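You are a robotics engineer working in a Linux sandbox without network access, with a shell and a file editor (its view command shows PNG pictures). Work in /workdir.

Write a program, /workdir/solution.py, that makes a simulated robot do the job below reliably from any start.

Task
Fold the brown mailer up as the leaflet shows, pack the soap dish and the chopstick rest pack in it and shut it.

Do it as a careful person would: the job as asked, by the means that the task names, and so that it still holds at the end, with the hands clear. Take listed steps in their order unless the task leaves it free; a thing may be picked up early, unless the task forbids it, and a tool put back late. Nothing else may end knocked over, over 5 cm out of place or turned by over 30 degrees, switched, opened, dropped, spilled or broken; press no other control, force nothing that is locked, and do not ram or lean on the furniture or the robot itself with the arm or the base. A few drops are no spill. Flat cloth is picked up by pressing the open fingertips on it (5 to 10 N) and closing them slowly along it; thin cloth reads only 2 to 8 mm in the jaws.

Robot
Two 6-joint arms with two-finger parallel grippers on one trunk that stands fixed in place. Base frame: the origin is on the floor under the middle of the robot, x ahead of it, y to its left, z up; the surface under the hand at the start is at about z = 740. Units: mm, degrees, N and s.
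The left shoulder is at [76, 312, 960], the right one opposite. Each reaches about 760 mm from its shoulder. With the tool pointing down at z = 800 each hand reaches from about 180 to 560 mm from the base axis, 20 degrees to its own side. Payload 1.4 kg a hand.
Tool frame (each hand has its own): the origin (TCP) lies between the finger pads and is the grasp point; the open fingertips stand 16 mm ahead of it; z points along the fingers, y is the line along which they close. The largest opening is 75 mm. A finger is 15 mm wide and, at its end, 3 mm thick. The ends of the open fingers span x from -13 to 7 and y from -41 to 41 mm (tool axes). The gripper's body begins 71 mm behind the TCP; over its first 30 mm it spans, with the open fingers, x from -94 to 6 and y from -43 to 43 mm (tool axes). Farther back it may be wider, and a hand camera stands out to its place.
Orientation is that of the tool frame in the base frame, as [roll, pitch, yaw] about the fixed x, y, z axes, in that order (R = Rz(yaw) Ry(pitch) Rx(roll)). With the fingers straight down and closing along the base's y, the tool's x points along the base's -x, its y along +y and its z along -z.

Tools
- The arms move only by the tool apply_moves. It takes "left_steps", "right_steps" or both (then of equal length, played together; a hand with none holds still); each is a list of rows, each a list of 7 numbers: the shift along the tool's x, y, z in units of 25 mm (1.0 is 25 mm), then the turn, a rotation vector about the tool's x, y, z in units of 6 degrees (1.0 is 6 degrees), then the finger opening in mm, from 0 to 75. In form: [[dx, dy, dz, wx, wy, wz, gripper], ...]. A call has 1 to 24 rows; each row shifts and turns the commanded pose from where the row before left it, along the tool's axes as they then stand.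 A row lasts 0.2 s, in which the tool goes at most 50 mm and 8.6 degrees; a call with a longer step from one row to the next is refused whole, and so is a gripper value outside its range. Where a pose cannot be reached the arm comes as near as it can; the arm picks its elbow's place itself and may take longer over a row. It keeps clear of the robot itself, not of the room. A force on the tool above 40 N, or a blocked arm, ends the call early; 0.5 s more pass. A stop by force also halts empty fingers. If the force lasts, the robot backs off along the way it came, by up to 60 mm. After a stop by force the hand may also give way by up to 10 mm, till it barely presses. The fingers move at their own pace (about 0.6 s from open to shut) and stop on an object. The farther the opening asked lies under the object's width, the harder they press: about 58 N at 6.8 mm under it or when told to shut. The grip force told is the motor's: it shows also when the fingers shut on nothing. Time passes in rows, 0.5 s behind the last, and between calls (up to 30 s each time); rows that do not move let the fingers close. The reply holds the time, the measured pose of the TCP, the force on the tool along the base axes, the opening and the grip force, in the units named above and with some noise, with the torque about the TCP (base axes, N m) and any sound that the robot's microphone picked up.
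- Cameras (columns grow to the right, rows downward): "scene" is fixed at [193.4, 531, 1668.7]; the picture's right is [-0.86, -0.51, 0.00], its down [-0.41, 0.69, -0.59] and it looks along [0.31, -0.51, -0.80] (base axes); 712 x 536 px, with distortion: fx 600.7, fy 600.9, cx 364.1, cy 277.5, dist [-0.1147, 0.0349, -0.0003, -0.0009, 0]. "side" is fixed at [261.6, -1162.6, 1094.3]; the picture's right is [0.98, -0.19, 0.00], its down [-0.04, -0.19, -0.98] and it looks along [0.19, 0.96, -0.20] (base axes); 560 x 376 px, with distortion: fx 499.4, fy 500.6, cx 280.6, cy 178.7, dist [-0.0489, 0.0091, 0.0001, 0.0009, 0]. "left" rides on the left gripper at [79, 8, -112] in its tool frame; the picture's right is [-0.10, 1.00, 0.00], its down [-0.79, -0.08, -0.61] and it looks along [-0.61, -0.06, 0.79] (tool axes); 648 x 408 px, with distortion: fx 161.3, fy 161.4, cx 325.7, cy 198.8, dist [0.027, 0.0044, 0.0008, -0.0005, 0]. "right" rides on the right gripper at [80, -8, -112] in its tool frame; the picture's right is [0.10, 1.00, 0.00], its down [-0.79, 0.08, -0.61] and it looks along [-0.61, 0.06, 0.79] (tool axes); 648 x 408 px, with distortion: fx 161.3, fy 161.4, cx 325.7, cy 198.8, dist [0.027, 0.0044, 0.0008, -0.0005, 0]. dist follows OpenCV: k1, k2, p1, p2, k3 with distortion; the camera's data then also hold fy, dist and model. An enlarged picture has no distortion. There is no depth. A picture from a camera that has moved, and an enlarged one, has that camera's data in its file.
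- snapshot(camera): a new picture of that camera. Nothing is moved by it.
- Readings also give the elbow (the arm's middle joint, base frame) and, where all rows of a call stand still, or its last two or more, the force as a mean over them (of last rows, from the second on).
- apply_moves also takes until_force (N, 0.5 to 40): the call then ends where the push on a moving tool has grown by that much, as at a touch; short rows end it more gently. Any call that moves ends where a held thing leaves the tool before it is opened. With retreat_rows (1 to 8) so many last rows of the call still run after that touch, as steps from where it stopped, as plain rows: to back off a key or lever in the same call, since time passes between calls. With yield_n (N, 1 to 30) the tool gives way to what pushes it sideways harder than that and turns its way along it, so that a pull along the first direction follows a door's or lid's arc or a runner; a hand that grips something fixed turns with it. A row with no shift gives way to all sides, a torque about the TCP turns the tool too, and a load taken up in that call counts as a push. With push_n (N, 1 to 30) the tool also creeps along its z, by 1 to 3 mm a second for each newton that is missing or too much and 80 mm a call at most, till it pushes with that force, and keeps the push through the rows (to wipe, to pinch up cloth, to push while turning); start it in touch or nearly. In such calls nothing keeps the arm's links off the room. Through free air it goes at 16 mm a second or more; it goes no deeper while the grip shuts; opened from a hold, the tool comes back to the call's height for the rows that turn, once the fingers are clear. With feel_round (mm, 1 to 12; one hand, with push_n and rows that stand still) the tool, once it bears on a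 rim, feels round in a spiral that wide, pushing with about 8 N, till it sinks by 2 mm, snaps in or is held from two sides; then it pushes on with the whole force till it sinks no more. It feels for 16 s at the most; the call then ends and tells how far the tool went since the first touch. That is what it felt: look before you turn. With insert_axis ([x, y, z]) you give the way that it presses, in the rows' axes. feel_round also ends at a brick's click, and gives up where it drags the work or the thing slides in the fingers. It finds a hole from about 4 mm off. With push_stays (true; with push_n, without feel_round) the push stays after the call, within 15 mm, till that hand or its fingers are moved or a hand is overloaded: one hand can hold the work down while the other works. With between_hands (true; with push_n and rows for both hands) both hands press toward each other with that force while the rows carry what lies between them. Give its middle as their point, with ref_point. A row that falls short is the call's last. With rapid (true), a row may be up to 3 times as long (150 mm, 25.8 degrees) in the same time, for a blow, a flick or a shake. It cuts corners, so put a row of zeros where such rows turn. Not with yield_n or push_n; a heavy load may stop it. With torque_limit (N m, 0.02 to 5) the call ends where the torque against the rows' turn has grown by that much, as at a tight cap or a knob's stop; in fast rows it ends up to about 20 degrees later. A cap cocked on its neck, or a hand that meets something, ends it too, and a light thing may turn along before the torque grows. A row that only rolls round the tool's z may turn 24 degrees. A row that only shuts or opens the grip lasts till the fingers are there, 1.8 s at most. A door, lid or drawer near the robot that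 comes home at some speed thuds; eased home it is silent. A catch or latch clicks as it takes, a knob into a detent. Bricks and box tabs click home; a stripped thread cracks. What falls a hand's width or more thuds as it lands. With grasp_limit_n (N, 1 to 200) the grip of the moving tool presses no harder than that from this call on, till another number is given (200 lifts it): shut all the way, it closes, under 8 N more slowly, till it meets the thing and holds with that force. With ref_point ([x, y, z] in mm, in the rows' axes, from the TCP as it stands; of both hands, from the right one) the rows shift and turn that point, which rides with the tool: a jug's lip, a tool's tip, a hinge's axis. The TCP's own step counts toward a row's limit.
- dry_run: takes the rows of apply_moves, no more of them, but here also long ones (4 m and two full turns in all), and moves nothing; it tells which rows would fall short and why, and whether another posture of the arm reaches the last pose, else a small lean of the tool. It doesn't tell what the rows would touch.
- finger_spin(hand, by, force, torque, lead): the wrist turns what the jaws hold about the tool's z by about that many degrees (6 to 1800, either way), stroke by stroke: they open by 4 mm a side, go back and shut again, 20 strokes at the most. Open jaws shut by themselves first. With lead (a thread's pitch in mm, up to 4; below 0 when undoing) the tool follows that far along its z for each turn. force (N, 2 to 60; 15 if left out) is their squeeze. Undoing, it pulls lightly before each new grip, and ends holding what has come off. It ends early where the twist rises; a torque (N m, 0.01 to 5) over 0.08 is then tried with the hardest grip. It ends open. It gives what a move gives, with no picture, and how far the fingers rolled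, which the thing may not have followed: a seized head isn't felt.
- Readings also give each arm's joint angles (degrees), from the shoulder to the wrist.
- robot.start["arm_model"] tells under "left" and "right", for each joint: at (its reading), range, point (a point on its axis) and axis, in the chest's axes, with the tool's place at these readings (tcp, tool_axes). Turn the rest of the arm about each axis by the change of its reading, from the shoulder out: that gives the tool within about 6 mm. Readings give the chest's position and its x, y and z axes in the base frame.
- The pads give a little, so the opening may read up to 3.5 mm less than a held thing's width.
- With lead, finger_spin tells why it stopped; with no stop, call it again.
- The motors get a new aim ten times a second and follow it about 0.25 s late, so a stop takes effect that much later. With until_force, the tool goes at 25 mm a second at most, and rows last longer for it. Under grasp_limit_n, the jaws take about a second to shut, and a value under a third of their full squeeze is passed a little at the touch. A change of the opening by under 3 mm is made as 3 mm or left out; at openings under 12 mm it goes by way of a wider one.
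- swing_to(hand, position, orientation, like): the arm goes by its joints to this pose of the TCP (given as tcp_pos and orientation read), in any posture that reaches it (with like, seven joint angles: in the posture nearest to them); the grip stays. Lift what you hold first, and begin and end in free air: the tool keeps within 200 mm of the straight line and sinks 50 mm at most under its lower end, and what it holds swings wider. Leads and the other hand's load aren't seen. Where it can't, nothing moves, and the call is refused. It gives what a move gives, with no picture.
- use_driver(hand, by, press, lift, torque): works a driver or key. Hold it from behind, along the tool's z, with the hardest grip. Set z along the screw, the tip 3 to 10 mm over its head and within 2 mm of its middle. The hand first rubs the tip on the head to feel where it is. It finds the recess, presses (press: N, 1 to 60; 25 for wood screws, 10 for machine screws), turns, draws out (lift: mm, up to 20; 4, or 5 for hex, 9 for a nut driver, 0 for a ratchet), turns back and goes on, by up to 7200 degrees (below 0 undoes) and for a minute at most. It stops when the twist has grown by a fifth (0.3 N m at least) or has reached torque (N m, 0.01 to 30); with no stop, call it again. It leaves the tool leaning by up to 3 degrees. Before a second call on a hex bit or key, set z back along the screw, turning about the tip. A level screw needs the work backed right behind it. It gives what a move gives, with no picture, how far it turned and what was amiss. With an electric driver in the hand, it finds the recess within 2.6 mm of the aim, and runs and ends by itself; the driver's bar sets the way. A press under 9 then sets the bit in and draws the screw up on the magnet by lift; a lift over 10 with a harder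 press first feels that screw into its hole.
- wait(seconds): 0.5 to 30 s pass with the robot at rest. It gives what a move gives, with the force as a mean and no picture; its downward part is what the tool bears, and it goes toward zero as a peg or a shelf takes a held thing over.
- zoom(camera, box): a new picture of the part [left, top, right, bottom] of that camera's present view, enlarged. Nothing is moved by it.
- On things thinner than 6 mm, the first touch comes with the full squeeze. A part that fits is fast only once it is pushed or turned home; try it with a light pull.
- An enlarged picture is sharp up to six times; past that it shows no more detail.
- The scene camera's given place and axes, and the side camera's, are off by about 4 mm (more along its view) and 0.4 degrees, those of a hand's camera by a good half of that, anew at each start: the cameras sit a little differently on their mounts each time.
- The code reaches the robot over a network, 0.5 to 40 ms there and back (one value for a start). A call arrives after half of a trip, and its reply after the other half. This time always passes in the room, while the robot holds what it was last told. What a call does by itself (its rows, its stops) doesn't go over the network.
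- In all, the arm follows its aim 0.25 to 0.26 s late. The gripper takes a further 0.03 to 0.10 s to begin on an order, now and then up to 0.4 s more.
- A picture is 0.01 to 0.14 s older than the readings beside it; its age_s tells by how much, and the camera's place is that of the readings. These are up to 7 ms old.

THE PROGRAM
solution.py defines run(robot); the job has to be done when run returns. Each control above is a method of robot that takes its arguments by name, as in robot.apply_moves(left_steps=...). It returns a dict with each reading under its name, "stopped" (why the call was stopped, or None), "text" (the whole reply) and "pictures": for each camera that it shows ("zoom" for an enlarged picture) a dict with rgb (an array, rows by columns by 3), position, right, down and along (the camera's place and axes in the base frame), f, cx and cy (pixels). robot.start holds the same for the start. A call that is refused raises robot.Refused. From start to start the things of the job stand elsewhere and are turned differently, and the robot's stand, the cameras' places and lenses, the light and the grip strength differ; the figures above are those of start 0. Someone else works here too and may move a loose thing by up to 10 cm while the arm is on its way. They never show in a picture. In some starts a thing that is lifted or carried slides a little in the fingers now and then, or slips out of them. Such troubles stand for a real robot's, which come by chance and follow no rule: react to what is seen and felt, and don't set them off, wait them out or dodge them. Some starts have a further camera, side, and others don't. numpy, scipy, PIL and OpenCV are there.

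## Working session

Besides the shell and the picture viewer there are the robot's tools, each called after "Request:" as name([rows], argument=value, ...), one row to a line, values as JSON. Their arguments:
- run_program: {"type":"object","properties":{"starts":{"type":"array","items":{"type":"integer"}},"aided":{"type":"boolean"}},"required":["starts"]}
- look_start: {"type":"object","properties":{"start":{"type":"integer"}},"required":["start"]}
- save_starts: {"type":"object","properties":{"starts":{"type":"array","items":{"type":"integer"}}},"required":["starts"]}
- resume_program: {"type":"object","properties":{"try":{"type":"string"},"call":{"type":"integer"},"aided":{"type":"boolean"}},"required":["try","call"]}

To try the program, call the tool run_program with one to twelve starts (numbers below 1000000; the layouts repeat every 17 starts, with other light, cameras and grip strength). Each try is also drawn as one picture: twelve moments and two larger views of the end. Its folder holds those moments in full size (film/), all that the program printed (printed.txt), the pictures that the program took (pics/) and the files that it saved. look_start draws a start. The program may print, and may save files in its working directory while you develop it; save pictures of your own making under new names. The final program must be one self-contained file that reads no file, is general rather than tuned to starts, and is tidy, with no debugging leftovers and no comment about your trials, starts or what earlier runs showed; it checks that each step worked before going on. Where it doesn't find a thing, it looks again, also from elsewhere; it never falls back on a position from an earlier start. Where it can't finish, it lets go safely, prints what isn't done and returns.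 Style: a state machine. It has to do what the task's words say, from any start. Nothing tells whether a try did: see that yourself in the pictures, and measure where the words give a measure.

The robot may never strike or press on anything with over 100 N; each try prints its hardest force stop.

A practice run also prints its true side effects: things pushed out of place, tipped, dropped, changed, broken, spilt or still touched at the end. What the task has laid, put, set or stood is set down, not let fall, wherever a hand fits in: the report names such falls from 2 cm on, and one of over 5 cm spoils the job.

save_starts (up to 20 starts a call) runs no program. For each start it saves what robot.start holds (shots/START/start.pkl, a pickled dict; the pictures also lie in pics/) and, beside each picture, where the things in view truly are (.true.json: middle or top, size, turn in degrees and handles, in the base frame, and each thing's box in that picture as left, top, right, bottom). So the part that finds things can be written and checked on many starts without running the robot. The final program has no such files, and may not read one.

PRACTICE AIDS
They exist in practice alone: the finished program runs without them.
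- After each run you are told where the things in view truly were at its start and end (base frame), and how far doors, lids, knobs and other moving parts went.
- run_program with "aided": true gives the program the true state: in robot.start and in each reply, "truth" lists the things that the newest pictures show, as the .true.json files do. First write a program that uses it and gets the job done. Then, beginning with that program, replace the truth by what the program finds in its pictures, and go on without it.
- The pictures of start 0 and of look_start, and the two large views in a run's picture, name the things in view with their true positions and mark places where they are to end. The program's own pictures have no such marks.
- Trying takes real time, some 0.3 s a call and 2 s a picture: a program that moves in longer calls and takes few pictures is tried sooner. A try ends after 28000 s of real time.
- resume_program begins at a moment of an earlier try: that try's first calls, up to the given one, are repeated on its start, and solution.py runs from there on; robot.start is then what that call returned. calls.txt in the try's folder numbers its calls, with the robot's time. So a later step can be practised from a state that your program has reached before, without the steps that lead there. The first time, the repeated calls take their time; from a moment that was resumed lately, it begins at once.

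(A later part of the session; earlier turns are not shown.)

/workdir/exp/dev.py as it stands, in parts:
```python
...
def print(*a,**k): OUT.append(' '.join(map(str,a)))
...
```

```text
truly, at the end (base frame, mm): brown mailer middle [404.0, 2.0, 741.0], turned -89.0 degrees; soap dish middle [407.0, 38.0, 752.0], turned 1.0 degrees; brown mailer inside top [408.0, 2.0, 743.0], turned -89.0 degrees; chopstick rest pack middle [416.0, -31.0, 751.0], turned 0.0 degrees; brown mailer left wall top middle [402.0, 97.0, 801.0], turned to 92.8 degrees (shut 90.0, open 0.0); brown mailer right wall top middle [405.0, -93.0, 801.0], turned to 91.2 degrees (shut 90.0, open 0.0); brown mailer left front ear middle [370.0, 97.0, 771.0], turned to 89.6 degrees (shut 90.0, open 0.0); brown mailer right front ear middle [373.0, -93.0, 771.0], turned to 89.7 degrees (shut 90.0, open 0.0); brown mailer left outer wall middle [402.0, 101.0, 772.0], turned to 89.6 degrees (shut 90.0, open 0.0); brown mailer right outer wall middle [405.0, -96.0, 772.0], turned to 89.6 degrees (shut 90.0, open 0.0); brown mailer left inner wall middle [402.0, 93.0, 772.0], turned to 86.5 degrees (shut 90.0, open 0.0); brown mailer left lid wing middle [403.0, 87.0, 777.0], turned to 96.3 degrees (shut 90.0, open 0.0); brown mailer right inner wall middle [405.0, -89.0, 772.0], turned to 88.1 degrees (shut 90.0, open 0.0); brown mailer right lid wing middle [405.0, -83.0, 777.0], turned to 94.8 degrees (shut 90.0, open 0.0); brown mailer left back ear middle [434.0, 98.0, 770.0], turned to 89.6 degrees (shut 90.0, open 0.0); brown mailer right back ear middle [436.0, -93.0, 770.0], turned to 89.5 degrees (shut 90.0, open 0.0)
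truly, parts that move: brown mailer right outer wall turns from 90 (shut) to 0 (open) degrees: -0 at the start, -0.1 to 90.7 on the way, 89.6 at the end; brown mailer right wall top turns from 90 (shut) to 0 (open) degrees: 0 at the start, -0.4 to 97.7 on the way, 91.2 at the end; brown mailer right front ear turns from 90 (shut) to 0 (open) degrees: -0 at the start, -32.8 to 172 on the way, 89.7 at the end; brown mailer right inner wall turns from 90 (shut) to 0 (open) degrees: 0 at the start, 0 to 110.1 on the way, 88.1 at the end; brown mailer right back ear turns from 90 (shut) to 0 (open) degrees: 0 at the start, -60.4 to 159.4 on the way, 89.5 at the end; brown mailer left outer wall turns from 90 (shut) to 0 (open) degrees: -0 at the start, -0 to 90.7 on the way, 89.6 at the end; brown mailer left front ear turns from 90 (shut) to 0 (open) degrees: -0 at the start, -32.8 to 172 on the way, 89.6 at the end; brown mailer left wall top turns from 90 (shut) to 0 (open) degrees: 0 at the start, -0.3 to 98 on the way, 92.8 at the end
The mailer is folded, packed and shut.

start 1003: the program ran to its end; ended at 916 s after 712 calls; force stops 0; side effects: none; picture: runs/094_start1003/film.png
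truly, at the start (base frame, mm): brown mailer middle [444.0, 57.0, 741.0], turned -72.0 degrees; soap dish middle [617.0, 342.0, 749.0], turned -66.0 degrees; brown mailer inside top [448.0, 58.0, 743.0], turned -72.0 degrees; chopstick rest pack middle [515.0, -277.0, 748.0], turned -124.0 degrees; brown mailer right front ear middle [400.0, -85.0, 741.0], turned to -0.0 degrees (shut 90.0, open 0.0); brown mailer front wall middle [362.0, 29.0, 741.0], turned to 0.0 degrees (shut 90.0, open 0.0); brown mailer right outer wall middle [485.0, -65.0, 741.0], turned to -0.0 degrees (shut 90.0, open 0.0); brown mailer right wall top middle [495.0, -97.0, 741.0], turned to 0.0 degrees (shut 90.0, open 0.0); brown mailer right inner wall middle [506.0, -128.0, 741.0], turned to 0.0 degrees (shut 90.0, open 0.0); brown mailer left front ear middle [325.0, 144.0, 741.0], turned to -0.0 degrees (shut 90.0, open 0.0); brown mailer right back ear middle [564.0, -30.0, 741.0], turned to 0.0 degrees (shut 90.0, open 0.0); brown mailer back wall middle [528.0, 84.0, 741.0], turned to -0.0 degrees (shut 90.0, open 0.0); brown mailer left outer wall middle [404.0, 179.0, 741.0], turned to -0.0 degrees (shut 90.0, open 0.0); brown mailer left inner wall middle [383.0, 241.0, 741.0], turned to 0.0 degrees (shut 90.0, open 0.0); brown mailer left wall top middle [393.0, 210.0, 741.0], turned to 0.0 degrees (shut 90.0, open 0.0); brown mailer right lid wing middle [644.0, 8.0, 741.0], turned to 0.0 degrees (shut 90.0, open 0.0)
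truly, at the end (base frame, mm): brown mailer middle [400.0, 2.0, 741.0], turned -90.0 degrees; soap dish middle [406.0, 36.0, 752.0], turned 179.0 degrees; brown mailer inside top [404.0, 2.0, 743.0], turned -90.0 degrees; chopstick rest pack middle [410.0, -29.0, 751.0], turned 179.0 degrees; brown mailer left wall top middle [401.0, 97.0, 801.0], turned to 92.8 degrees (shut 90.0, open 0.0); brown mailer right wall top middle [400.0, -94.0, 801.0], turned to 92.7 degrees (shut 90.0, open 0.0); brown mailer left front ear middle [368.0, 96.0, 771.0], turned to 90.0 degrees (shut 90.0, open 0.0); brown mailer left outer wall middle [401.0, 100.0, 772.0], turned to 89.6 degrees (shut 90.0, open 0.0); brown mailer right front ear middle [368.0, -93.0, 771.0], turned to 89.7 degrees (shut 90.0, open 0.0); brown mailer right outer wall middle [400.0, -97.0, 772.0], turned to 89.6 degrees (shut 90.0, open 0.0); brown mailer left inner wall middle [401.0, 93.0, 772.0], turned to 86.5 degrees (shut 90.0, open 0.0); brown mailer left lid wing middle [401.0, 86.0, 777.0], turned to 96.3 degrees (shut 90.0, open 0.0); brown mailer right inner wall middle [400.0, -90.0, 772.0], turned to 86.7 degrees (shut 90.0, open 0.0); brown mailer left back ear middle [432.0, 96.0, 770.0], turned to 90.1 degrees (shut 90.0, open 0.0); brown mailer right lid wing middle [401.0, -83.0, 777.0], turned to 96.0 degrees (shut 90.0, open 0.0); brown mailer right back ear middle [432.0, -94.0, 770.0], turned to 89.5 degrees (shut 90.0, open 0.0)
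truly, parts that move: brown mailer right front ear turns from 90 (shut) to 0 (open) degrees: -0 at the start, -28.1 to 171.9 on the way, 89.7 at the end; brown mailer front wall turns from 90 (shut) to 0 (open) degrees: 0 at the start, 0 to 148.6 on the way, 89.2 at the end; brown mailer right outer wall turns from 90 (shut) to 0 (open) degrees: -0 at the start, -0.1 to 90.7 on the way, 89.6 at the end; brown mailer right wall top turns from 90 (shut) to 0 (open) degrees: 0 at the start, -0.1 to 97.9 on the way, 92.7 at the end; brown mailer right inner wall turns from 90 (shut) to 0 (open) degrees: 0 at the start, 0 to 110.9 on the way, 86.7 at the end; brown mailer left front ear turns from 90 (shut) to 0 (open) degrees: -0 at the start, -28.1 to 171.9 on the way, 90 at the end; brown mailer right back ear turns from 90 (shut) to 0 (open) degrees: 0 at the start, -58.9 to 161.9 on the way, 89.5 at the end; brown mailer back wall turns from 90 (shut) to 0 (open) degrees: -0 at the start, -0 to 156.4 on the way, 91.2 at the end
The mailer is folded, packed and shut.

start 1004: the program ran to its end; ended at 889 s after 688 calls; force stops 0; side effects: none; picture: runs/094_start1004/film.png
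truly, at the start (base frame, mm): brown mailer middle [334.0, 83.0, 741.0], turned -93.0 degrees; soap dish middle [587.0, 350.0, 749.0], turned -81.0 degrees; brown mailer inside top [338.0, 83.0, 743.0], turned -93.0 degrees; chopstick rest pack middle [560.0, -179.0, 748.0], turned 108.0 degrees; brown mailer left inner wall middle [342.0, 277.0, 741.0], turned to 0.0 degrees (shut 90.0, open 0.0); brown mailer left wall top middle [341.0, 245.0, 741.0], turned to 0.0 degrees (shut 90.0, open 0.0); brown mailer right inner wall middle [325.0, -111.0, 741.0], turned to 0.0 degrees (shut 90.0, open 0.0); brown mailer left outer wall middle [339.0, 211.0, 741.0], turned to -0.0 degrees (shut 90.0, open 0.0); brown mailer left front ear middle [253.0, 207.0, 741.0], turned to -0.0 degrees (shut 90.0, open 0.0); brown mailer right wall top middle [326.0, -79.0, 741.0], turned to 0.0 degrees (shut 90.0, open 0.0)
truly, at the end (base frame, mm): brown mailer middle [393.0, 3.0, 741.0], turned -90.0 degrees; soap dish middle [401.0, 37.0, 752.0], turned 180.0 degrees; brown mailer inside top [397.0, 3.0, 743.0], turned -90.0 degrees; chopstick rest pack middle [404.0, -29.0, 751.0], turned 0.0 degrees; brown mailer left wall top middle [394.0, 98.0, 801.0], turned to 92.8 degrees (shut 90.0, open 0.0); brown mailer left front ear middle [361.0, 98.0, 770.0], turned to 89.6 degrees (shut 90.0, open 0.0); brown mailer right wall top middle [393.0, -92.0, 801.0], turned to 92.6 degrees (shut 90.0, open 0.0); brown mailer left outer wall middle [394.0, 101.0, 772.0], turned to 89.6 degrees (shut 90.0, open 0.0); brown mailer right front ear middle [361.0, -92.0, 770.0], turned to 89.7 degrees (shut 90.0, open 0.0); brown mailer left inner wall middle [394.0, 94.0, 772.0],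 turned to 86.5 degrees (shut 90.0, open 0.0); brown mailer right outer wall middle [393.0, -96.0, 772.0], turned to 89.6 degrees (shut 90.0, open 0.0); brown mailer left lid wing middle [394.0, 88.0, 777.0], turned to 94.1 degrees (shut 90.0, open 0.0); brown mailer left back ear middle [425.0, 98.0, 770.0], turned to 89.5 degrees (shut 90.0, open 0.0); brown mailer right inner wall middle [393.0, -89.0, 772.0], turned to 86.7 degrees (shut 90.0, open 0.0); brown mailer right lid wing middle [394.0, -82.0, 777.0], turned to 95.5 degrees (shut 90.0, open 0.0); brown mailer right back ear middle [425.0, -92.0, 770.0], turned to 89.5 degrees (shut 90.0, open 0.0)
truly, parts that move: brown mailer left inner wall turns from 90 (shut) to 0 (open) degrees: 0 at the start, 0 to 108.1 on the way, 86.5 at the end; brown mailer left wall top turns from 90 (shut) to 0 (open) degrees: 0 at the start, -0.2 to 98 on the way, 92.8 at the end; brown mailer right inner wall turns from 90 (shut) to 0 (open) degrees: 0 at the start, 0 to 110.2 on the way, 86.7 at the end; brown mailer left outer wall turns from 90 (shut) to 0 (open) degrees: -0 at the start, -0.1 to 90.6 on the way, 89.6 at the end; brown mailer left front ear turns from 90 (shut) to 0 (open) degrees: -0 at the start, -24.1 to 172 on the way, 89.6 at the end; brown mailer right wall top turns from 90 (shut) to 0 (open) degrees: 0 at the start, 0 to 94 on the way, 92.6 at the end; brown mailer left back ear turns from 90 (shut) to 0 (open) degrees: 0 at the start, -61.7 to 162 on the way, 89.5 at the end; brown mailer left lid wing turns from 90 (shut) to 0 (open) degrees: 0 at the start, 0 to 172 on the way, 94.1 at the end
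The mailer is folded, packed and shut.

start 1005: the program ran to its end; ended at 1117 s after 844 calls; force stops 0; side effects: none; picture: runs/094_start1005/film.png
truly, at the start (base frame, mm): brown mailer middle [379.0, 149.0, 741.0], turned 112.0 degrees; soap dish middle [340.0, 439.0, 749.0], turned 82.0 degrees; brown mailer inside top [376.0, 147.0, 743.0], turned 112.0 degrees; chopstick rest pack middle [334.0, -142.0, 748.0], turned -159.0 degrees; brown mailer left lid wing middle [258.0, -17.0, 741.0], turned to 0.0 degrees (shut 90.0, open 0.0); brown mailer left back ear middle [344.0, 5.0, 741.0], turned to 0.0 degrees (shut 90.0, open 0.0); brown mailer lid middle [218.0, 85.0, 741.0], turned to -0.0 degrees (shut 90.0, open 0.0); brown mailer back wall middle [298.0, 116.0, 741.0], turned to -0.0 degrees (shut 90.0, open 0.0); brown mailer tuck flap middle [142.0, 54.0, 741.0], turned to -0.0 degrees (shut 90.0, open 0.0); brown mailer left outer wall middle [427.0, 29.0, 741.0], turned to -0.0 degrees (shut 90.0, open 0.0); brown mailer left wall top middle [439.0, -2.0, 741.0], turned to 0.0 degrees (shut 90.0, open 0.0); brown mailer left inner wall middle [451.0, -32.0, 741.0], turned to 0.0 degrees (shut 90.0, open 0.0); brown mailer right wall top middle [319.0, 299.0, 741.0], turned to 0.0 degrees (shut 90.0, open 0.0); brown mailer right inner wall middle [307.0, 330.0, 741.0], turned to 0.0 degrees (shut 90.0, open 0.0); brown mailer right back ear middle [255.0, 229.0, 741.0], turned to 0.0 degrees (shut 90.0, open 0.0); brown mailer right outer wall middle [332.0, 268.0, 741.0], turned to -0.0 degrees (shut 90.0, open 0.0)
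truly, at the end (base frame, mm): brown mailer middle [407.0, 0.0, 741.0], turned -89.0 degrees; soap dish middle [412.0, 34.0, 752.0], turned 0.0 degrees; brown mailer inside top [411.0, 0.0, 743.0], turned -89.0 degrees; chopstick rest pack middle [420.0, -39.0, 751.0], turned -179.0 degrees; brown mailer left wall top middle [406.0, 96.0, 801.0], turned to 92.8 degrees (shut 90.0, open 0.0); brown mailer left front ear middle [373.0, 95.0, 770.0], turned to 89.6 degrees (shut 90.0, open 0.0); brown mailer right wall top middle [409.0, -95.0, 801.0], turned to 91.6 degrees (shut 90.0, open 0.0); brown mailer left outer wall middle [406.0, 99.0, 772.0], turned to 89.6 degrees (shut 90.0, open 0.0); brown mailer right front ear middle [377.0, -95.0, 770.0], turned to 89.8 degrees (shut 90.0, open 0.0); brown mailer left inner wall middle [406.0, 92.0, 772.0], turned to 86.5 degrees (shut 90.0, open 0.0); brown mailer right outer wall middle [409.0, -98.0, 772.0], turned to 89.6 degrees (shut 90.0, open 0.0); brown mailer left lid wing middle [407.0, 85.0, 777.0], turned to 95.9 degrees (shut 90.0, open 0.0); brown mailer right inner wall middle [409.0, -91.0, 772.0], turned to 87.7 degrees (shut 90.0, open 0.0); brown mailer left back ear middle [437.0, 96.0, 770.0], turned to 89.5 degrees (shut 90.0, open 0.0); brown mailer right lid wing middle [410.0, -84.0, 777.0], turned to 96.3 degrees (shut 90.0, open 0.0); brown mailer right back ear middle [440.0, -94.0, 770.0], turned to 89.5 degrees (shut 90.0, open 0.0)
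truly, parts that move: brown mailer left lid wing turns from 90 (shut) to 0 (open) degrees: 0 at the start, -0.1 to 172 on the way, 95.9 at the end; brown mailer left back ear turns from 90 (shut) to 0 (open) degrees: 0 at the start, -63.2 to 159.3 on the way, 89.5 at the end; brown mailer lid turns from 90 (shut) to 0 (open) degrees: -0 at the start, -49.7 to 91.5 on the way, 91.5 at the end; brown mailer back wall turns from 90 (shut) to 0 (open) degrees: -0 at the start, -0 to 157.7 on the way, 90.9 at the end; brown mailer tuck flap turns from 90 (shut) to 0 (open) degrees: -0 at the start, -0 to 114.1 on the way, 88.1 at the end; brown mailer left outer wall turns from 90 (shut) to 0 (open) degrees: -0 at the start, -0.1 to 90.6 on the way, 89.6 at the end; brown mailer left wall top turns from 90 (shut) to 0 (open) degrees: 0 at the start, -0.4 to 97.9 on the way, 92.8 at the end; brown mailer left inner wall turns from 90 (shut) to 0 (open) degrees: 0 at the start, 0 to 110.8 on the way, 86.5 at the end
Not done: shutting the lid

start 1006: the program ran to its end; ended at 175 s after 184 calls; force stops 0; side effects: post box is still touched; picture: runs/094_start1006/film.png
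truly, at the start (base frame, mm): brown mailer middle [331.0, 100.0, 741.0], turned -117.0 degrees; soap dish middle [352.0, 438.0, 749.0], turned -134.0 degrees; brown mailer inside top [335.0, 99.0, 743.0], turned -117.0 degrees; chopstick rest pack middle [265.0, -170.0, 748.0], turned -35.0 degrees; brown mailer right outer wall middle [272.0, -14.0, 741.0], turned to -0.0 degrees (shut 90.0, open 0.0); brown mailer right wall top middle [257.0, -43.0, 741.0], turned to 0.0 degrees (shut 90.0, open 0.0); brown mailer left front ear middle [310.0, 247.0, 741.0], turned to -0.0 degrees (shut 90.0, open 0.0); brown mailer left wall top middle [406.0, 244.0, 741.0], turned to 0.0 degrees (shut 90.0, open 0.0); brown mailer right front ear middle [199.0, 33.0, 741.0], turned to -0.0 degrees (shut 90.0, open 0.0); brown mailer left inner wall middle [421.0, 273.0, 741.0], turned to 0.0 degrees (shut 90.0, open 0.0); brown mailer left outer wall middle [391.0, 214.0, 741.0], turned to -0.0 degrees (shut 90.0, open 0.0); brown mailer right inner wall middle [242.0, -72.0, 741.0], turned to 0.0 degrees (shut 90.0, open 0.0); brown mailer right back ear middle [352.0, -46.0, 741.0], turned to 0.0 degrees (shut 90.0, open 0.0); brown mailer front wall middle [254.0, 141.0, 741.0], turned to 0.0 degrees (shut 90.0, open 0.0); brown mailer back wall middle [409.0, 60.0, 741.0], turned to -0.0 degrees (shut 90.0, open 0.0); brown mailer left back ear middle [463.0, 168.0, 741.0], turned to 0.0 degrees (shut 90.0, open 0.0)
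truly, at the end (base frame, mm): brown mailer middle [381.0, 48.0, 742.0], turned -174.0 degrees; soap dish middle [352.0, 438.0, 749.0], turned -134.0 degrees; brown mailer inside top [382.0, 44.0, 743.0], turned -174.0 degrees; chopstick rest pack middle [375.0, -462.0, 748.0], turned 0.0 degrees; brown mailer front wall middle [372.0, 134.0, 745.0], turned to 7.4 degrees (shut 90.0, open 0.0); brown mailer right front ear middle [253.0, 121.0, 745.0], turned to 0.0 degrees (shut 90.0, open 0.0); brown mailer right outer wall middle [253.0, 35.0, 742.0], turned to 0.0 degrees (shut 90.0, open 0.0); brown mailer right wall top middle [220.0, 31.0, 742.0], turned to 0.0 degrees (shut 90.0, open 0.0); brown mailer left front ear middle [492.0, 145.0, 745.0], turned to 0.0 degrees (shut 90.0, open 0.0); brown mailer back wall middle [390.0, -40.0, 742.0], turned to -0.0 degrees (shut 90.0, open 0.0); brown mailer right inner wall middle [188.0, 28.0, 742.0], turned to -0.0 degrees (shut 90.0, open 0.0); brown mailer left outer wall middle [509.0, 61.0, 742.0], turned to 0.0 degrees (shut 90.0, open 0.0); brown mailer right back ear middle [270.0, -50.0, 742.0], turned to 0.0 degrees (shut 90.0, open 0.0); brown mailer left wall top middle [542.0, 64.0, 742.0], turned to 0.0 degrees (shut 90.0, open 0.0); brown mailer left back ear middle [510.0, -26.0, 742.0], turned to 0.1 degrees (shut 90.0, open 0.0); brown mailer left inner wall middle [575.0, 67.0, 742.0], turned to 0.0 degrees (shut 90.0, open 0.0)
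truly, parts that move: brown mailer right outer wall turns from 90 (shut) to 0 (open) degrees: -0 at the start, -0 to -0 on the way, 0 at the end; brown mailer right wall top turns from 90 (shut) to 0 (open) degrees: 0 at the start, 0 to 0 on the way, 0 at the end; brown mailer left front ear turns from 90 (shut) to 0 (open) degrees: -0 at the start, -0 to 0.1 on the way, 0 at the end; brown mailer left wall top turns from 90 (shut) to 0 (open) degrees: 0 at the start, 0 to 0 on the way, 0 at the end; brown mailer right front ear turns from 90 (shut) to 0 (open) degrees: -0 at the start, -0 to -0 on the way, 0 at the end; brown mailer left inner wall turns from 90 (shut) to 0 (open) degrees: 0 at the start, 0 to 0 on the way, 0 at the end; brown mailer left outer wall turns from 90 (shut) to 0 (open) degrees: -0 at the start, -0 to -0 on the way, 0 at the end; brown mailer right inner wall turns from 90 (shut) to 0 (open) degrees: 0 at the start, 0 to 0 on the way, -0 at the end
lift_edges: a pose was out of reach
recover: a pose was out of reach
recover: a pose was out of reach
recover: a pose was out of reach
recover: a pose was out of reach
recover: a pose was out of reach
recover: a pose was out of reach
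recover: a pose was out of reach
recover: a pose was out of reach
Not done: folding the mailer, packing the items, shutting the lid

start 1007: the program ran to its end; ended at 946 s after 776 calls; force stops 0; side effects: none; picture: runs/094_start1007/film.png
truly, at the start (base frame, mm): brown mailer middle [433.0, 59.0, 741.0], turned 116.0 degrees; soap dish middle [397.0, 378.0, 749.0], turned -150.0 degrees; brown mailer inside top [430.0, 57.0, 743.0], turned 116.0 degrees; chopstick rest pack middle [367.0, -222.0, 748.0], turned -32.0 degrees; brown mailer right wall top middle [362.0, 204.0, 741.0], turned to 0.0 degrees (shut 90.0, open 0.0); brown mailer left lid wing middle [325.0, -116.0, 741.0], turned to 0.0 degrees (shut 90.0, open 0.0); brown mailer right inner wall middle [347.0, 234.0, 741.0], turned to 0.0 degrees (shut 90.0, open 0.0); brown mailer right outer wall middle [377.0, 174.0, 741.0], turned to -0.0 degrees (shut 90.0, open 0.0); brown mailer lid middle [278.0, -17.0, 741.0], turned to -0.0 degrees (shut 90.0, open 0.0); brown mailer left back ear middle [409.0, -87.0, 741.0], turned to 0.0 degrees (shut 90.0, open 0.0); brown mailer right back ear middle [303.0, 129.0, 741.0], turned to 0.0 degrees (shut 90.0, open 0.0); brown mailer back wall middle [355.0, 20.0, 741.0], turned to -0.0 degrees (shut 90.0, open 0.0); brown mailer right front ear middle [458.0, 205.0, 741.0], turned to -0.0 degrees (shut 90.0, open 0.0); brown mailer tuck flap middle [204.0, -54.0, 741.0], turned to -0.0 degrees (shut 90.0, open 0.0); brown mailer right lid wing middle [229.0, 80.0, 741.0], turned to 0.0 degrees (shut 90.0, open 0.0); brown mailer left outer wall middle [490.0, -56.0, 741.0], turned to -0.0 degrees (shut 90.0, open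 0.0)
truly, at the end (base frame, mm): brown mailer middle [406.0, 4.0, 741.0], turned -91.0 degrees; soap dish middle [408.0, 33.0, 752.0], turned -180.0 degrees; brown mailer inside top [410.0, 4.0, 743.0], turned -91.0 degrees; chopstick rest pack middle [416.0, -34.0, 751.0], turned -3.0 degrees; brown mailer left wall top middle [407.0, 99.0, 801.0], turned to 92.8 degrees (shut 90.0, open 0.0); brown mailer left front ear middle [375.0, 99.0, 771.0], turned to 90.0 degrees (shut 90.0, open 0.0); brown mailer right wall top middle [404.0, -92.0, 801.0], turned to 92.7 degrees (shut 90.0, open 0.0); brown mailer left outer wall middle [407.0, 102.0, 772.0], turned to 89.6 degrees (shut 90.0, open 0.0); brown mailer right front ear middle [372.0, -91.0, 771.0], turned to 89.7 degrees (shut 90.0, open 0.0); brown mailer left inner wall middle [407.0, 95.0, 772.0], turned to 86.5 degrees (shut 90.0, open 0.0); brown mailer left lid wing middle [408.0, 88.0, 777.0], turned to 95.9 degrees (shut 90.0, open 0.0); brown mailer right outer wall middle [404.0, -95.0, 772.0], turned to 89.6 degrees (shut 90.0, open 0.0); brown mailer left back ear middle [439.0, 98.0, 770.0], turned to 90.0 degrees (shut 90.0, open 0.0); brown mailer right inner wall middle [405.0, -88.0, 772.0], turned to 86.6 degrees (shut 90.0, open 0.0); brown mailer right lid wing middle [405.0, -81.0, 777.0], turned to 96.4 degrees (shut 90.0, open 0.0); brown mailer right back ear middle [436.0, -92.0, 770.0], turned to 89.5 degrees (shut 90.0, open 0.0)
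truly, parts that move: brown mailer right wall top turns from 90 (shut) to 0 (open) degrees: 0 at the start, -0.5 to 97.8 on the way, 92.7 at the end; brown mailer left lid wing turns from 90 (shut) to 0 (open) degrees: 0 at the start, 0 to 172 on the way, 95.9 at the end; brown mailer right inner wall turns from 90 (shut) to 0 (open) degrees: 0 at the start, 0 to 108.5 on the way, 86.6 at the end; brown mailer right outer wall turns from 90 (shut) to 0 (open) degrees: -0 at the start, -0.1 to 90.6 on the way, 89.6 at the end; brown mailer lid turns from 90 (shut) to 0 (open) degrees: -0 at the start, -49.1 to 91.1 on the way, 91.1 at the end; brown mailer left back ear turns from 90 (shut) to 0 (open) degrees: 0 at the start, -60.7 to 172 on the way, 90 at the end; brown mailer right back ear turns from 90 (shut) to 0 (open) degrees: 0 at the start, -60.7 to 158 on the way, 89.5 at the end; brown mailer back wall turns from 90 (shut) to 0 (open) degrees: -0 at the start, -0 to 157 on the way, 91.2 at the end
The mailer is folded, packed and shut.

start 1008: the program ran to its end; ended at 837 s after 665 calls; force stops 0; side effects: none; picture: runs/094_start1008/film.png
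truly, at the start (base frame, mm): brown mailer middle [494.0, -21.0, 741.0], turned 60.0 degrees; soap dish middle [577.0, 251.0, 749.0], turned 60.0 degrees; brown mailer inside top [490.0, -19.0, 743.0], turned 60.0 degrees; chopstick rest pack middle [547.0, -497.0, 748.0], turned 67.0 degrees; brown mailer right lid wing middle [397.0, 160.0, 741.0], turned to 0.0 degrees (shut 90.0, open 0.0); brown mailer tuck flap middle [272.0, 105.0, 741.0], turned to -0.0 degrees (shut 90.0, open 0.0); brown mailer right back ear middle [479.0, 126.0, 741.0], turned to 0.0 degrees (shut 90.0, open 0.0); brown mailer left inner wall middle [397.0, -190.0, 741.0], turned to 0.0 degrees (shut 90.0, open 0.0); brown mailer lid middle [343.0, 65.0, 741.0], turned to -0.0 degrees (shut 90.0, open 0.0); brown mailer left wall top middle [414.0, -162.0, 741.0], turned to 0.0 degrees (shut 90.0, open 0.0)
truly, at the end (base frame, mm): brown mailer middle [403.0, 3.0, 741.0], turned -90.0 degrees; soap dish middle [406.0, 36.0, 752.0], turned -179.0 degrees; brown mailer inside top [407.0, 3.0, 743.0], turned -90.0 degrees; chopstick rest pack middle [410.0, -31.0, 751.0], turned -180.0 degrees; brown mailer left wall top middle [403.0, 98.0, 801.0], turned to 92.8 degrees (shut 90.0, open 0.0); brown mailer right wall top middle [402.0, -92.0, 802.0], turned to 89.3 degrees (shut 90.0, open 0.0); brown mailer left front ear middle [371.0, 98.0, 771.0], turned to 89.9 degrees (shut 90.0, open 0.0); brown mailer right front ear middle [370.0, -92.0, 771.0], turned to 89.6 degrees (shut 90.0, open 0.0); brown mailer left outer wall middle [403.0, 101.0, 772.0], turned to 89.6 degrees (shut 90.0, open 0.0); brown mailer right outer wall middle [402.0, -96.0, 772.0], turned to 89.5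 degrees (shut 90.0, open 0.0); brown mailer left inner wall middle [403.0, 94.0, 772.0], turned to 86.5 degrees (shut 90.0, open 0.0); brown mailer right inner wall middle [402.0, -88.0, 772.0], turned to 90.1 degrees (shut 90.0, open 0.0); brown mailer left lid wing middle [403.0, 87.0, 777.0], turned to 96.4 degrees (shut 90.0, open 0.0); brown mailer right lid wing middle [402.0, -82.0, 777.0], turned to 95.6 degrees (shut 90.0, open 0.0); brown mailer left back ear middle [435.0, 98.0, 770.0], turned to 90.0 degrees (shut 90.0, open 0.0); brown mailer right back ear middle [433.0, -92.0, 770.0], turned to 89.5 degrees (shut 90.0, open 0.0)
truly, parts that move: brown mailer right lid wing turns from 90 (shut) to 0 (open) degrees: 0 at the start, 0 to 172 on the way, 95.6 at the end; brown mailer tuck flap turns from 90 (shut) to 0 (open) degrees: -0 at the start, -0 to 114.2 on the way, 88.5 at the end; brown mailer right back ear turns from 90 (shut) to 0 (open) degrees: 0 at the start, -60.6 to 159.6 on the way, 89.5 at the end; brown mailer left inner wall turns from 90 (shut) to 0 (open) degrees: 0 at the start, 0 to 111.2 on the way, 86.5 at the end; brown mailer lid turns from 90 (shut) to 0 (open) degrees: -0 at the start, -48.9 to 91.1 on the way, 91.1 at the end; brown mailer left wall top turns from 90 (shut) to 0 (open) degrees: 0 at the start, -0.2 to 97.8 on the way, 92.8 at the end; brown mailer left outer wall turns from 90 (shut) to 0 (open) degrees: -0 at the start, -0.1 to 90.7 on the way, 89.6 at the end; brown mailer left front ear turns from 90 (shut) to 0 (open) degrees: -0 at the start, -31 to 171.9 on the way, 89.9 at the end
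The mailer is folded, packed and shut.

start 1009: the program ran to its end; ended at 840 s after 673 calls; force stops 0; side effects: none; picture: runs/094_start1009/film.png
truly, at the start (base frame, mm): brown mailer middle [457.0, 9.0, 741.0], turned -79.0 degrees; soap dish middle [542.0, 333.0, 749.0], turned 177.0 degrees; brown mailer inside top [461.0, 10.0, 743.0], turned -79.0 degrees; chopstick rest pack middle [400.0, -314.0, 748.0], turned 81.0 degrees; brown mailer right front ear middle [395.0, -125.0, 741.0], turned to -0.0 degrees (shut 90.0, open 0.0); brown mailer front wall middle [371.0, -7.0, 741.0], turned to 0.0 degrees (shut 90.0, open 0.0); brown mailer right outer wall middle [481.0, -117.0, 741.0], turned to -0.0 degrees (shut 90.0, open 0.0); brown mailer right wall top middle [487.0, -150.0, 741.0], turned to 0.0 degrees (shut 90.0, open 0.0); brown mailer right inner wall middle [493.0, -182.0, 741.0], turned to 0.0 degrees (shut 90.0, open 0.0); brown mailer left front ear middle [350.0, 111.0, 741.0], turned to -0.0 degrees (shut 90.0, open 0.0); brown mailer right back ear middle [564.0, -93.0, 741.0], turned to 0.0 degrees (shut 90.0, open 0.0); brown mailer back wall middle [543.0, 26.0, 741.0], turned to -0.0 degrees (shut 90.0, open 0.0); brown mailer left outer wall middle [433.0, 135.0, 741.0], turned to -0.0 degrees (shut 90.0, open 0.0); brown mailer left wall top middle [426.0, 168.0, 741.0], turned to 0.0 degrees (shut 90.0, open 0.0); brown mailer right lid wing middle [648.0, -65.0, 741.0], turned to 0.0 degrees (shut 90.0, open 0.0); brown mailer left back ear middle [519.0, 144.0, 741.0], turned to 0.0 degrees (shut 90.0, open 0.0)
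truly, at the end (base frame, mm): brown mailer middle [397.0, -1.0, 741.0], turned -90.0 degrees; soap dish middle [397.0, 31.0, 752.0], turned -179.0 degrees; brown mailer inside top [401.0, -1.0, 743.0], turned -90.0 degrees; chopstick rest pack middle [403.0, -34.0, 751.0], turned 0.0 degrees; brown mailer left wall top middle [396.0, 94.0, 801.0], turned to 92.9 degrees (shut 90.0, open 0.0); brown mailer right wall top middle [397.0, -97.0, 802.0], turned to 90.1 degrees (shut 90.0, open 0.0); brown mailer left front ear middle [364.0, 94.0, 770.0], turned to 89.6 degrees (shut 90.0, open 0.0); brown mailer right front ear middle [365.0, -97.0, 770.0], turned to 89.7 degrees (shut 90.0, open 0.0); brown mailer left outer wall middle [396.0, 97.0, 772.0], turned to 89.6 degrees (shut 90.0, open 0.0); brown mailer right outer wall middle [397.0, -100.0, 772.0], turned to 89.5 degrees (shut 90.0, open 0.0); brown mailer left inner wall middle [396.0, 90.0, 772.0], turned to 86.4 degrees (shut 90.0, open 0.0); brown mailer right inner wall middle [397.0, -93.0, 772.0], turned to 89.2 degrees (shut 90.0, open 0.0); brown mailer left lid wing middle [397.0, 83.0, 777.0], turned to 96.0 degrees (shut 90.0, open 0.0); brown mailer right lid wing middle [398.0, -86.0, 777.0], turned to 96.0 degrees (shut 90.0, open 0.0); brown mailer left back ear middle [428.0, 94.0, 770.0], turned to 89.5 degrees (shut 90.0, open 0.0); brown mailer right back ear middle [429.0, -96.0, 770.0], turned to 89.5 degrees (shut 90.0, open 0.0)
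truly, parts that move: brown mailer right front ear turns from 90 (shut) to 0 (open) degrees: -0 at the start, -28.3 to 172 on the way, 89.7 at the end; brown mailer front wall turns from 90 (shut) to 0 (open) degrees: 0 at the start, 0 to 148.5 on the way, 89.3 at the end; brown mailer right outer wall turns from 90 (shut) to 0 (open) degrees: -0 at the start, -0.1 to 90.7 on the way, 89.5 at the end; brown mailer right wall top turns from 90 (shut) to 0 (open) degrees: 0 at the start, 0 to 97.8 on the way, 90.1 at the end; brown mailer right inner wall turns from 90 (shut) to 0 (open) degrees: 0 at the start, 0 to 109.4 on the way, 89.2 at the end; brown mailer left front ear turns from 90 (shut) to 0 (open) degrees: -0 at the start, -28.3 to 171.9 on the way, 89.6 at the end; brown mailer right back ear turns from 90 (shut) to 0 (open) degrees: 0 at the start, -64.4 to 162.8 on the way, 89.5 at the end; brown mailer back wall turns from 90 (shut) to 0 (open) degrees: -0 at the start, -0 to 158.1 on the way, 91.1 at the end
The mailer is folded, packed and shut.

start 1010: the program ran to its end; ended at 834 s after 676 calls; force stops 1, the hardest at 40 N; side effects: none; picture: runs/094_start1010/film.png
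truly, at the start (base frame, mm): brown mailer middle [425.0, 58.0, 741.0], turned -51.0 degrees; soap dish middle [485.0, 368.0, 749.0], turned 174.0 degrees; brown mailer inside top [428.0, 60.0, 743.0], turned -51.0 degrees; chopstick rest pack middle [447.0, -270.0, 748.0], turned 27.0 degrees; brown mailer left outer wall middle [344.0, 157.0, 741.0], turned to -0.0 degrees (shut 90.0, open 0.0); brown mailer left wall top middle [323.0, 183.0, 741.0], turned to 0.0 degrees (shut 90.0, open 0.0); brown mailer left inner wall middle [303.0, 209.0, 741.0], turned to 0.0 degrees (shut 90.0, open 0.0); brown mailer left back ear middle [417.0, 205.0, 741.0], turned to 0.0 degrees (shut 90.0, open 0.0); brown mailer front wall middle [357.0, 3.0, 741.0], turned to 0.0 degrees (shut 90.0, open 0.0); brown mailer right front ear middle [434.0, -90.0, 741.0], turned to -0.0 degrees (shut 90.0, open 0.0); brown mailer left front ear middle [283.0, 97.0, 741.0], turned to -0.0 degrees (shut 90.0, open 0.0); brown mailer back wall middle [493.0, 113.0, 741.0], turned to -0.0 degrees (shut 90.0, open 0.0); brown mailer left lid wing middle [492.0, 252.0, 741.0], turned to 0.0 degrees (shut 90.0, open 0.0); brown mailer right outer wall middle [506.0, -42.0, 741.0], turned to -0.0 degrees (shut 90.0, open 0.0); brown mailer right wall top middle [527.0, -68.0, 741.0], turned to 0.0 degrees (shut 90.0, open 0.0); brown mailer lid middle [560.0, 167.0, 741.0], turned to -0.0 degrees (shut 90.0, open 0.0)
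truly, at the end (base frame, mm): brown mailer middle [418.0, 1.0, 741.0], turned -92.0 degrees; soap dish middle [423.0, 33.0, 752.0], turned -179.0 degrees; brown mailer inside top [422.0, 1.0, 743.0], turned -92.0 degrees; chopstick rest pack middle [427.0, -30.0, 751.0], turned -4.0 degrees; brown mailer left wall top middle [421.0, 96.0, 801.0], turned to 92.7 degrees (shut 90.0, open 0.0); brown mailer right wall top middle [414.0, -94.0, 801.0], turned to 92.7 degrees (shut 90.0, open 0.0); brown mailer left front ear middle [388.0, 97.0, 771.0], turned to 90.0 degrees (shut 90.0, open 0.0); brown mailer right front ear middle [382.0, -93.0, 771.0], turned to 89.7 degrees (shut 90.0, open 0.0); brown mailer left outer wall middle [421.0, 99.0, 772.0], turned to 89.6 degrees (shut 90.0, open 0.0); brown mailer right outer wall middle [414.0, -98.0, 772.0], turned to 89.6 degrees (shut 90.0, open 0.0); brown mailer left inner wall middle [421.0, 92.0, 772.0], turned to 86.7 degrees (shut 90.0, open 0.0); brown mailer right inner wall middle [414.0, -91.0, 772.0], turned to 86.6 degrees (shut 90.0, open 0.0); brown mailer left lid wing middle [421.0, 85.0, 777.0], turned to 96.3 degrees (shut 90.0, open 0.0); brown mailer right lid wing middle [415.0, -84.0, 777.0], turned to 96.4 degrees (shut 90.0, open 0.0); brown mailer left back ear middle [452.0, 94.0, 770.0], turned to 90.1 degrees (shut 90.0, open 0.0); brown mailer right back ear middle [446.0, -95.0, 770.0], turned to 89.5 degrees (shut 90.0, open 0.0)
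truly, parts that move: brown mailer left outer wall turns from 90 (shut) to 0 (open) degrees: -0 at the start, -0 to 90.7 on the way, 89.6 at the end; brown mailer left wall top turns from 90 (shut) to 0 (open) degrees: 0 at the start, -0.2 to 97.9 on the way, 92.7 at the end; brown mailer left inner wall turns from 90 (shut) to 0 (open) degrees: 0 at the start, 0 to 110.3 on the way, 86.7 at the end; brown mailer left back ear turns from 90 (shut) to 0 (open) degrees: 0 at the start, -58.3 to 160.5 on the way, 90.1 at the end; brown mailer front wall turns from 90 (shut) to 0 (open) degrees: 0 at the start, 0 to 148.5 on the way, 89.2 at the end; brown mailer right front ear turns from 90 (shut) to 0 (open) degrees: -0 at the start, -27.8 to 172 on the way, 89.7 at the end; brown mailer left front ear turns from 90 (shut) to 0 (open) degrees: -0 at the start, -27.8 to 172 on the way, 90 at the end; brown mailer back wall turns from 90 (shut) to 0 (open) degrees: -0 at the start, -0 to 156.3 on the way, 91.2 at the end
pack: stopped in row 6 (left hand): the force on the tool passed its limit at 40 N (the readings are from after the stop); the commanded pose is now the measured one
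The mailer is folded, packed and shut.

start 1011: the program ran to its end; ended at 880 s after 695 calls; force stops 0; side effects: none; picture: runs/094_start1011/film.png
truly, at the start (base frame, mm): brown mailer middle [362.0, -159.0, 741.0], turned -83.0 degrees; soap dish middle [475.0, 207.0, 749.0], turned -90.0 degrees; brown mailer inside top [366.0, -158.0, 743.0], turned -83.0 degrees; chopstick rest pack middle [274.0, -426.0, 748.0], turned 16.0 degrees; brown mailer right front ear middle [291.0, -289.0, 741.0], turned to -0.0 degrees (shut 90.0, open 0.0); brown mailer right outer wall middle [378.0, -286.0, 741.0], turned to -0.0 degrees (shut 90.0, open 0.0); brown mailer front wall middle [276.0, -169.0, 741.0], turned to 0.0 degrees (shut 90.0, open 0.0); brown mailer right wall top middle [382.0, -319.0, 741.0], turned to 0.0 degrees (shut 90.0, open 0.0); brown mailer right inner wall middle [386.0, -352.0, 741.0], turned to 0.0 degrees (shut 90.0, open 0.0); brown mailer right back ear middle [462.0, -268.0, 741.0], turned to 0.0 degrees (shut 90.0, open 0.0); brown mailer back wall middle [449.0, -148.0, 741.0], turned to -0.0 degrees (shut 90.0, open 0.0); brown mailer left front ear middle [262.0, -50.0, 741.0], turned to -0.0 degrees (shut 90.0, open 0.0); brown mailer left outer wall middle [347.0, -31.0, 741.0], turned to -0.0 degrees (shut 90.0, open 0.0); brown mailer right lid wing middle [548.0, -246.0, 741.0], turned to 0.0 degrees (shut 90.0, open 0.0); brown mailer left wall top middle [342.0, 2.0, 741.0], turned to 0.0 degrees (shut 90.0, open 0.0); brown mailer lid middle [534.0, -138.0, 741.0], turned to -0.0 degrees (shut 90.0, open 0.0)
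truly, at the end (base frame, mm): brown mailer middle [390.0, -1.0, 741.0], turned -90.0 degrees; soap dish middle [395.0, 34.0, 752.0], turned -1.0 degrees; brown mailer inside top [394.0, -1.0, 743.0], turned -90.0 degrees; chopstick rest pack middle [402.0, -32.0, 751.0], turned 0.0 degrees; brown mailer right wall top middle [389.0, -96.0, 801.0], turned to 92.7 degrees (shut 90.0, open 0.0); brown mailer left wall top middle [390.0, 94.0, 801.0], turned to 93.4 degrees (shut 90.0, open 0.0); brown mailer right front ear middle [357.0, -96.0, 771.0], turned to 89.7 degrees (shut 90.0, open 0.0); brown mailer left front ear middle [358.0, 94.0, 771.0], turned to 89.6 degrees (shut 90.0, open 0.0); brown mailer right outer wall middle [389.0, -100.0, 772.0], turned to 89.6 degrees (shut 90.0, open 0.0); brown mailer left outer wall middle [390.0, 97.0, 772.0], turned to 89.6 degrees (shut 90.0, open 0.0); brown mailer right inner wall middle [389.0, -93.0, 772.0], turned to 86.6 degrees (shut 90.0, open 0.0); brown mailer left inner wall middle [390.0, 90.0, 772.0], turned to 85.9 degrees (shut 90.0, open 0.0); brown mailer right lid wing middle [390.0, -86.0, 777.0], turned to 95.8 degrees (shut 90.0, open 0.0); brown mailer left lid wing middle [391.0, 84.0, 777.0], turned to 95.5 degrees (shut 90.0, open 0.0); brown mailer right back ear middle [421.0, -96.0, 770.0], turned to 89.5 degrees (shut 90.0, open 0.0); brown mailer left back ear middle [422.0, 94.0, 770.0], turned to 89.6 degrees (shut 90.0, open 0.0)
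truly, parts that move: brown mailer right front ear turns from 90 (shut) to 0 (open) degrees: -0 at the start, -34.8 to 172 on the way, 89.7 at the end; brown mailer right outer wall turns from 90 (shut) to 0 (open) degrees: -0 at the start, -0 to 90.7 on the way, 89.6 at the end; brown mailer front wall turns from 90 (shut) to 0 (open) degrees: 0 at the start, 0 to 150 on the way, 89.2 at the end; brown mailer right wall top turns from 90 (shut) to 0 (open) degrees: 0 at the start, -0.3 to 97.8 on the way, 92.7 at the end; brown mailer right inner wall turns from 90 (shut) to 0 (open) degrees: 0 at the start, 0 to 110.4 on the way, 86.6 at the end; brown mailer right back ear turns from 90 (shut) to 0 (open) degrees: 0 at the start, -61 to 161.8 on the way, 89.5 at the end; brown mailer back wall turns from 90 (shut) to 0 (open) degrees: -0 at the start, -0 to 157.2 on the way, 91.2 at the end; brown mailer left front ear turns from 90 (shut) to 0 (open) degrees: -0 at the start, -34.8 to 172 on the way, 89.6 at the end
The mailer is folded, packed and shut.
```

```bash
cd /workdir; ls runs/094_start30; for s in 30 1006; do tail -n 16 runs/094_start$s/calls.txt | cut -c1-330 | head -9; echo; done
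```

```text
calls.txt
film
film.png
pics
printed.txt
solution.py
181 167.7 s snapshot
182 167.7 s snapshot
183 169.5 s apply_moves
184 170.3 s apply_moves
185 171.0 s apply_moves
186 171.7 s apply_moves
187 174.1 s apply_moves
188 175.4 s apply_moves
189 176.7 s apply_moves

169 156.4 s snapshot
170 156.4 s snapshot
171 158.1 s apply_moves
172 158.8 s apply_moves
173 159.6 s apply_moves
174 160.3 s apply_moves
175 162.6 s apply_moves
176 163.9 s apply_moves
177 165.3 s apply_moves
```

```bash
cd /workdir && python3 - <<'E'
import cv2,numpy as np,glob
ims=[]
for s in (30,1006):
    f=sorted(glob.glob(f'runs/094_start{s}/film/*'));print(f[-3:])
    im=cv2.imread(f'runs/094_start{s}/film.png');ims.append(im[600:1000,40:600])
cv2.imwrite('pics/m.png',np.hstack(ims))
E
cat geo.py | head -50
```

```text
['runs/094_start30/film/09_121s.png', 'runs/094_start30/film/10_160s.png', 'runs/094_start30/film/11_186s.png']
['runs/094_start1006/film/09_126s.png', 'runs/094_start1006/film/10_156s.png', 'runs/094_start1006/film/11_175s.png']
from tools import *
from scipy.spatial import ConvexHull
def cyl(a,b,r,n=10):
    a,b=np.array(a,float),np.array(b,float);d=unit(b-a);e=unit(np.cross(d,X if abs(d[0])<.8 else Y));f=np.cross(d,e)
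    return np.array([p+r*(e*math.cos(t)+f*math.sin(t)) for p in (a,b) for t in np.arange(n)*2*math.pi/n])
def arm_parts(kin,q,grip,side):
    T,P,A=kin.chain(q);out={}
    for k,h in enumerate(hand_hulls(grip)): out[f'h{k}']=apply(T,h)
    Rc=rot(Y,-38);c=vec(80,-8*side,-112)
    out['cam']=apply(T,np.array([(x,y,z) for x in(-10,10) for y in(-10,10) for z in(-21,0)])@Rc.T+c)
    out['stalk']=apply(T,cyl((-20,0,-124),c+Rc@vec(0,0,-13),6,4))
    out['motor']=cyl(P[4]+A[4]*8,P[4]-A[4]*48,33)
    j=P[4]+A[4]*((P[5]-P[4])@A[4])
    out['link']=cyl(P[3],P[3]+(j-P[3])*.6,33)
    out['j4']=cyl(P[3]-35*A[3],P[3]+35*A[3],30)
    d=unit(P[3]-P[2]);n=np.cross(d,A[2])
    out['fore']=cyl(P[2]+60*d+45*n,P[3],30)
    out['upper']=cyl(P[1],P[2],36)
    return out
def draw_parts(im,view,parts,s=1,col=(0,255,255)):
    for h in parts.values():
        px=(view.project(h)+.5)*s-.5
        cv2.polylines(im,[cv2.convexHull((px*16).astype(np.int32))],True,col,1,cv2.LINE_AA,4)

import base64
def gap(a,b):
    ca,cb=a.mean(0),b.mean(0);far=np.linalg.norm(ca-cb)-np.linalg.norm(a-ca,axis=1).max()-np.linalg.norm(b-cb,axis=1).max()
    if far>80: return far
    D=(a[:,None]-b[None]).reshape(-1,3)
    w=optimize.nnls(np.vstack([D.T,np.full(len(D),100.)]),vec(0,0,0,100),maxiter=5000)[0]
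    return float(np.linalg.norm(D.T@w/w.sum()))
def nearest(A,B):
    d=min((gap(a,b),i,j) for i,a in A.items() for j,b in B.items());return (round(d[0],1),d[1],d[2])
SLAB={'slab':np.array([(x,y,z) for x in(-60,160) for y in(-430,430) for z in(785,845)],float)}
def load(run,n):
    import __main__
    def rich(o):
        if isinstance(o,tuple) and len(o)==3 and isinstance(o[0],str) and o[0]=='@':
            x=object.__new__(globals()[o[1]]); x.__dict__.update(rich(o[2])); return x
        if isinstance(o,dict): return {k:rich(v) for k,v in o.items()}
        if isinstance(o,list): return [rich(v) for v in o]
        return o
    return rich(pickle.load(open(glob.glob(f'/workdir/runs/{run}*/cp{n}.pkl')[0],'rb')))
def posed(arm,aim,cmd=False):
    p=aim.pose[:3,3];b=math.degrees(math.atan2(p[1]+300*arm.side,p[0]-60))
    q,room=arm.kin.solve(aim.pose@inv(TIP))
    if cmd:
        _,P,A=arm.kin.chain(q);q=q+GIVE*np.einsum("ni,ni->n",np.cross(p-P,aim.force),A)/1000
        room=min(room,float(np.min(np.minimum(q-arm.kin.range[:,0],arm.kin.range[:,1]-q))))
    return arm_parts(arm.kin,q,aim.grip or 0,arm.side),q,room
```

View /workdir/pics/m.png

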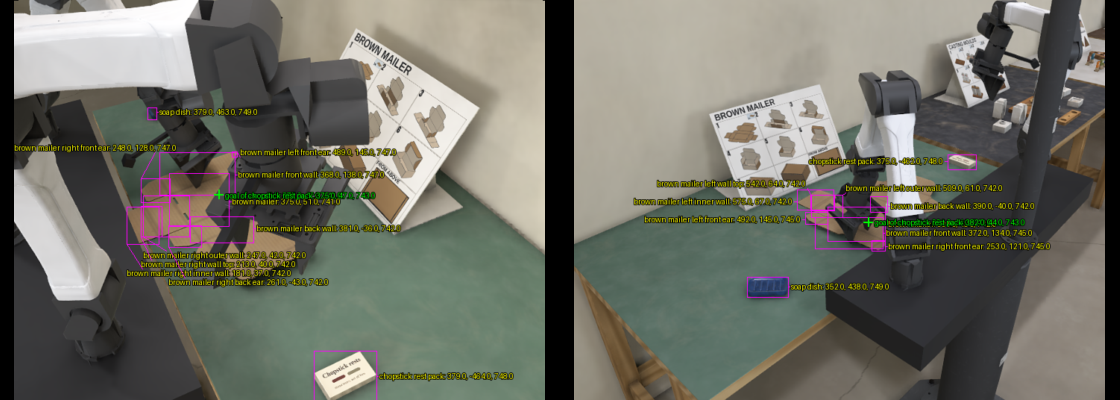

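```bash
cd /workdir && cat > solution.py <<'E'
import pickle
def run(robot):
    out=[]
    def show(tag,r):
        out.append(tag+' '+str([r.get('left_tcp_pos'),r.get('left_orientation'),r.get('left_ft_force'),r.get('left_joint angles')])+' '+' | '.join(l for l in r['text'].split('\n') if not l.startswith(('left_','right_','chest','time'))))
    show('start',robot.start)
    show('dry0',robot.dry_run(left_steps=[[0,0,0,0,0,0,75]]))
    show('zero',robot.apply_moves(left_steps=[[0,0,0,0,0,0,75]]*2))
    show('dryup',robot.dry_run(left_steps=[[0,0,-.6,0,0,0,75]]*4))
    show('dryaway',robot.dry_run(left_steps=[[-.4,0,-.6,0,0,0,75]]*4))
    show('dryturn',robot.dry_run(left_steps=[[0,0,-.6,0,.5,0,75]]*4))
    show('up',robot.apply_moves(left_steps=[[0,0,-.6,0,0,0,75]]*4))
    show('away',robot.apply_moves(left_steps=[[-.4,0,-.6,0,0,0,75]]*4))
    open('out.txt','w').write('\n'.join(out)+'\n')
E
```

```text
(no output)
```

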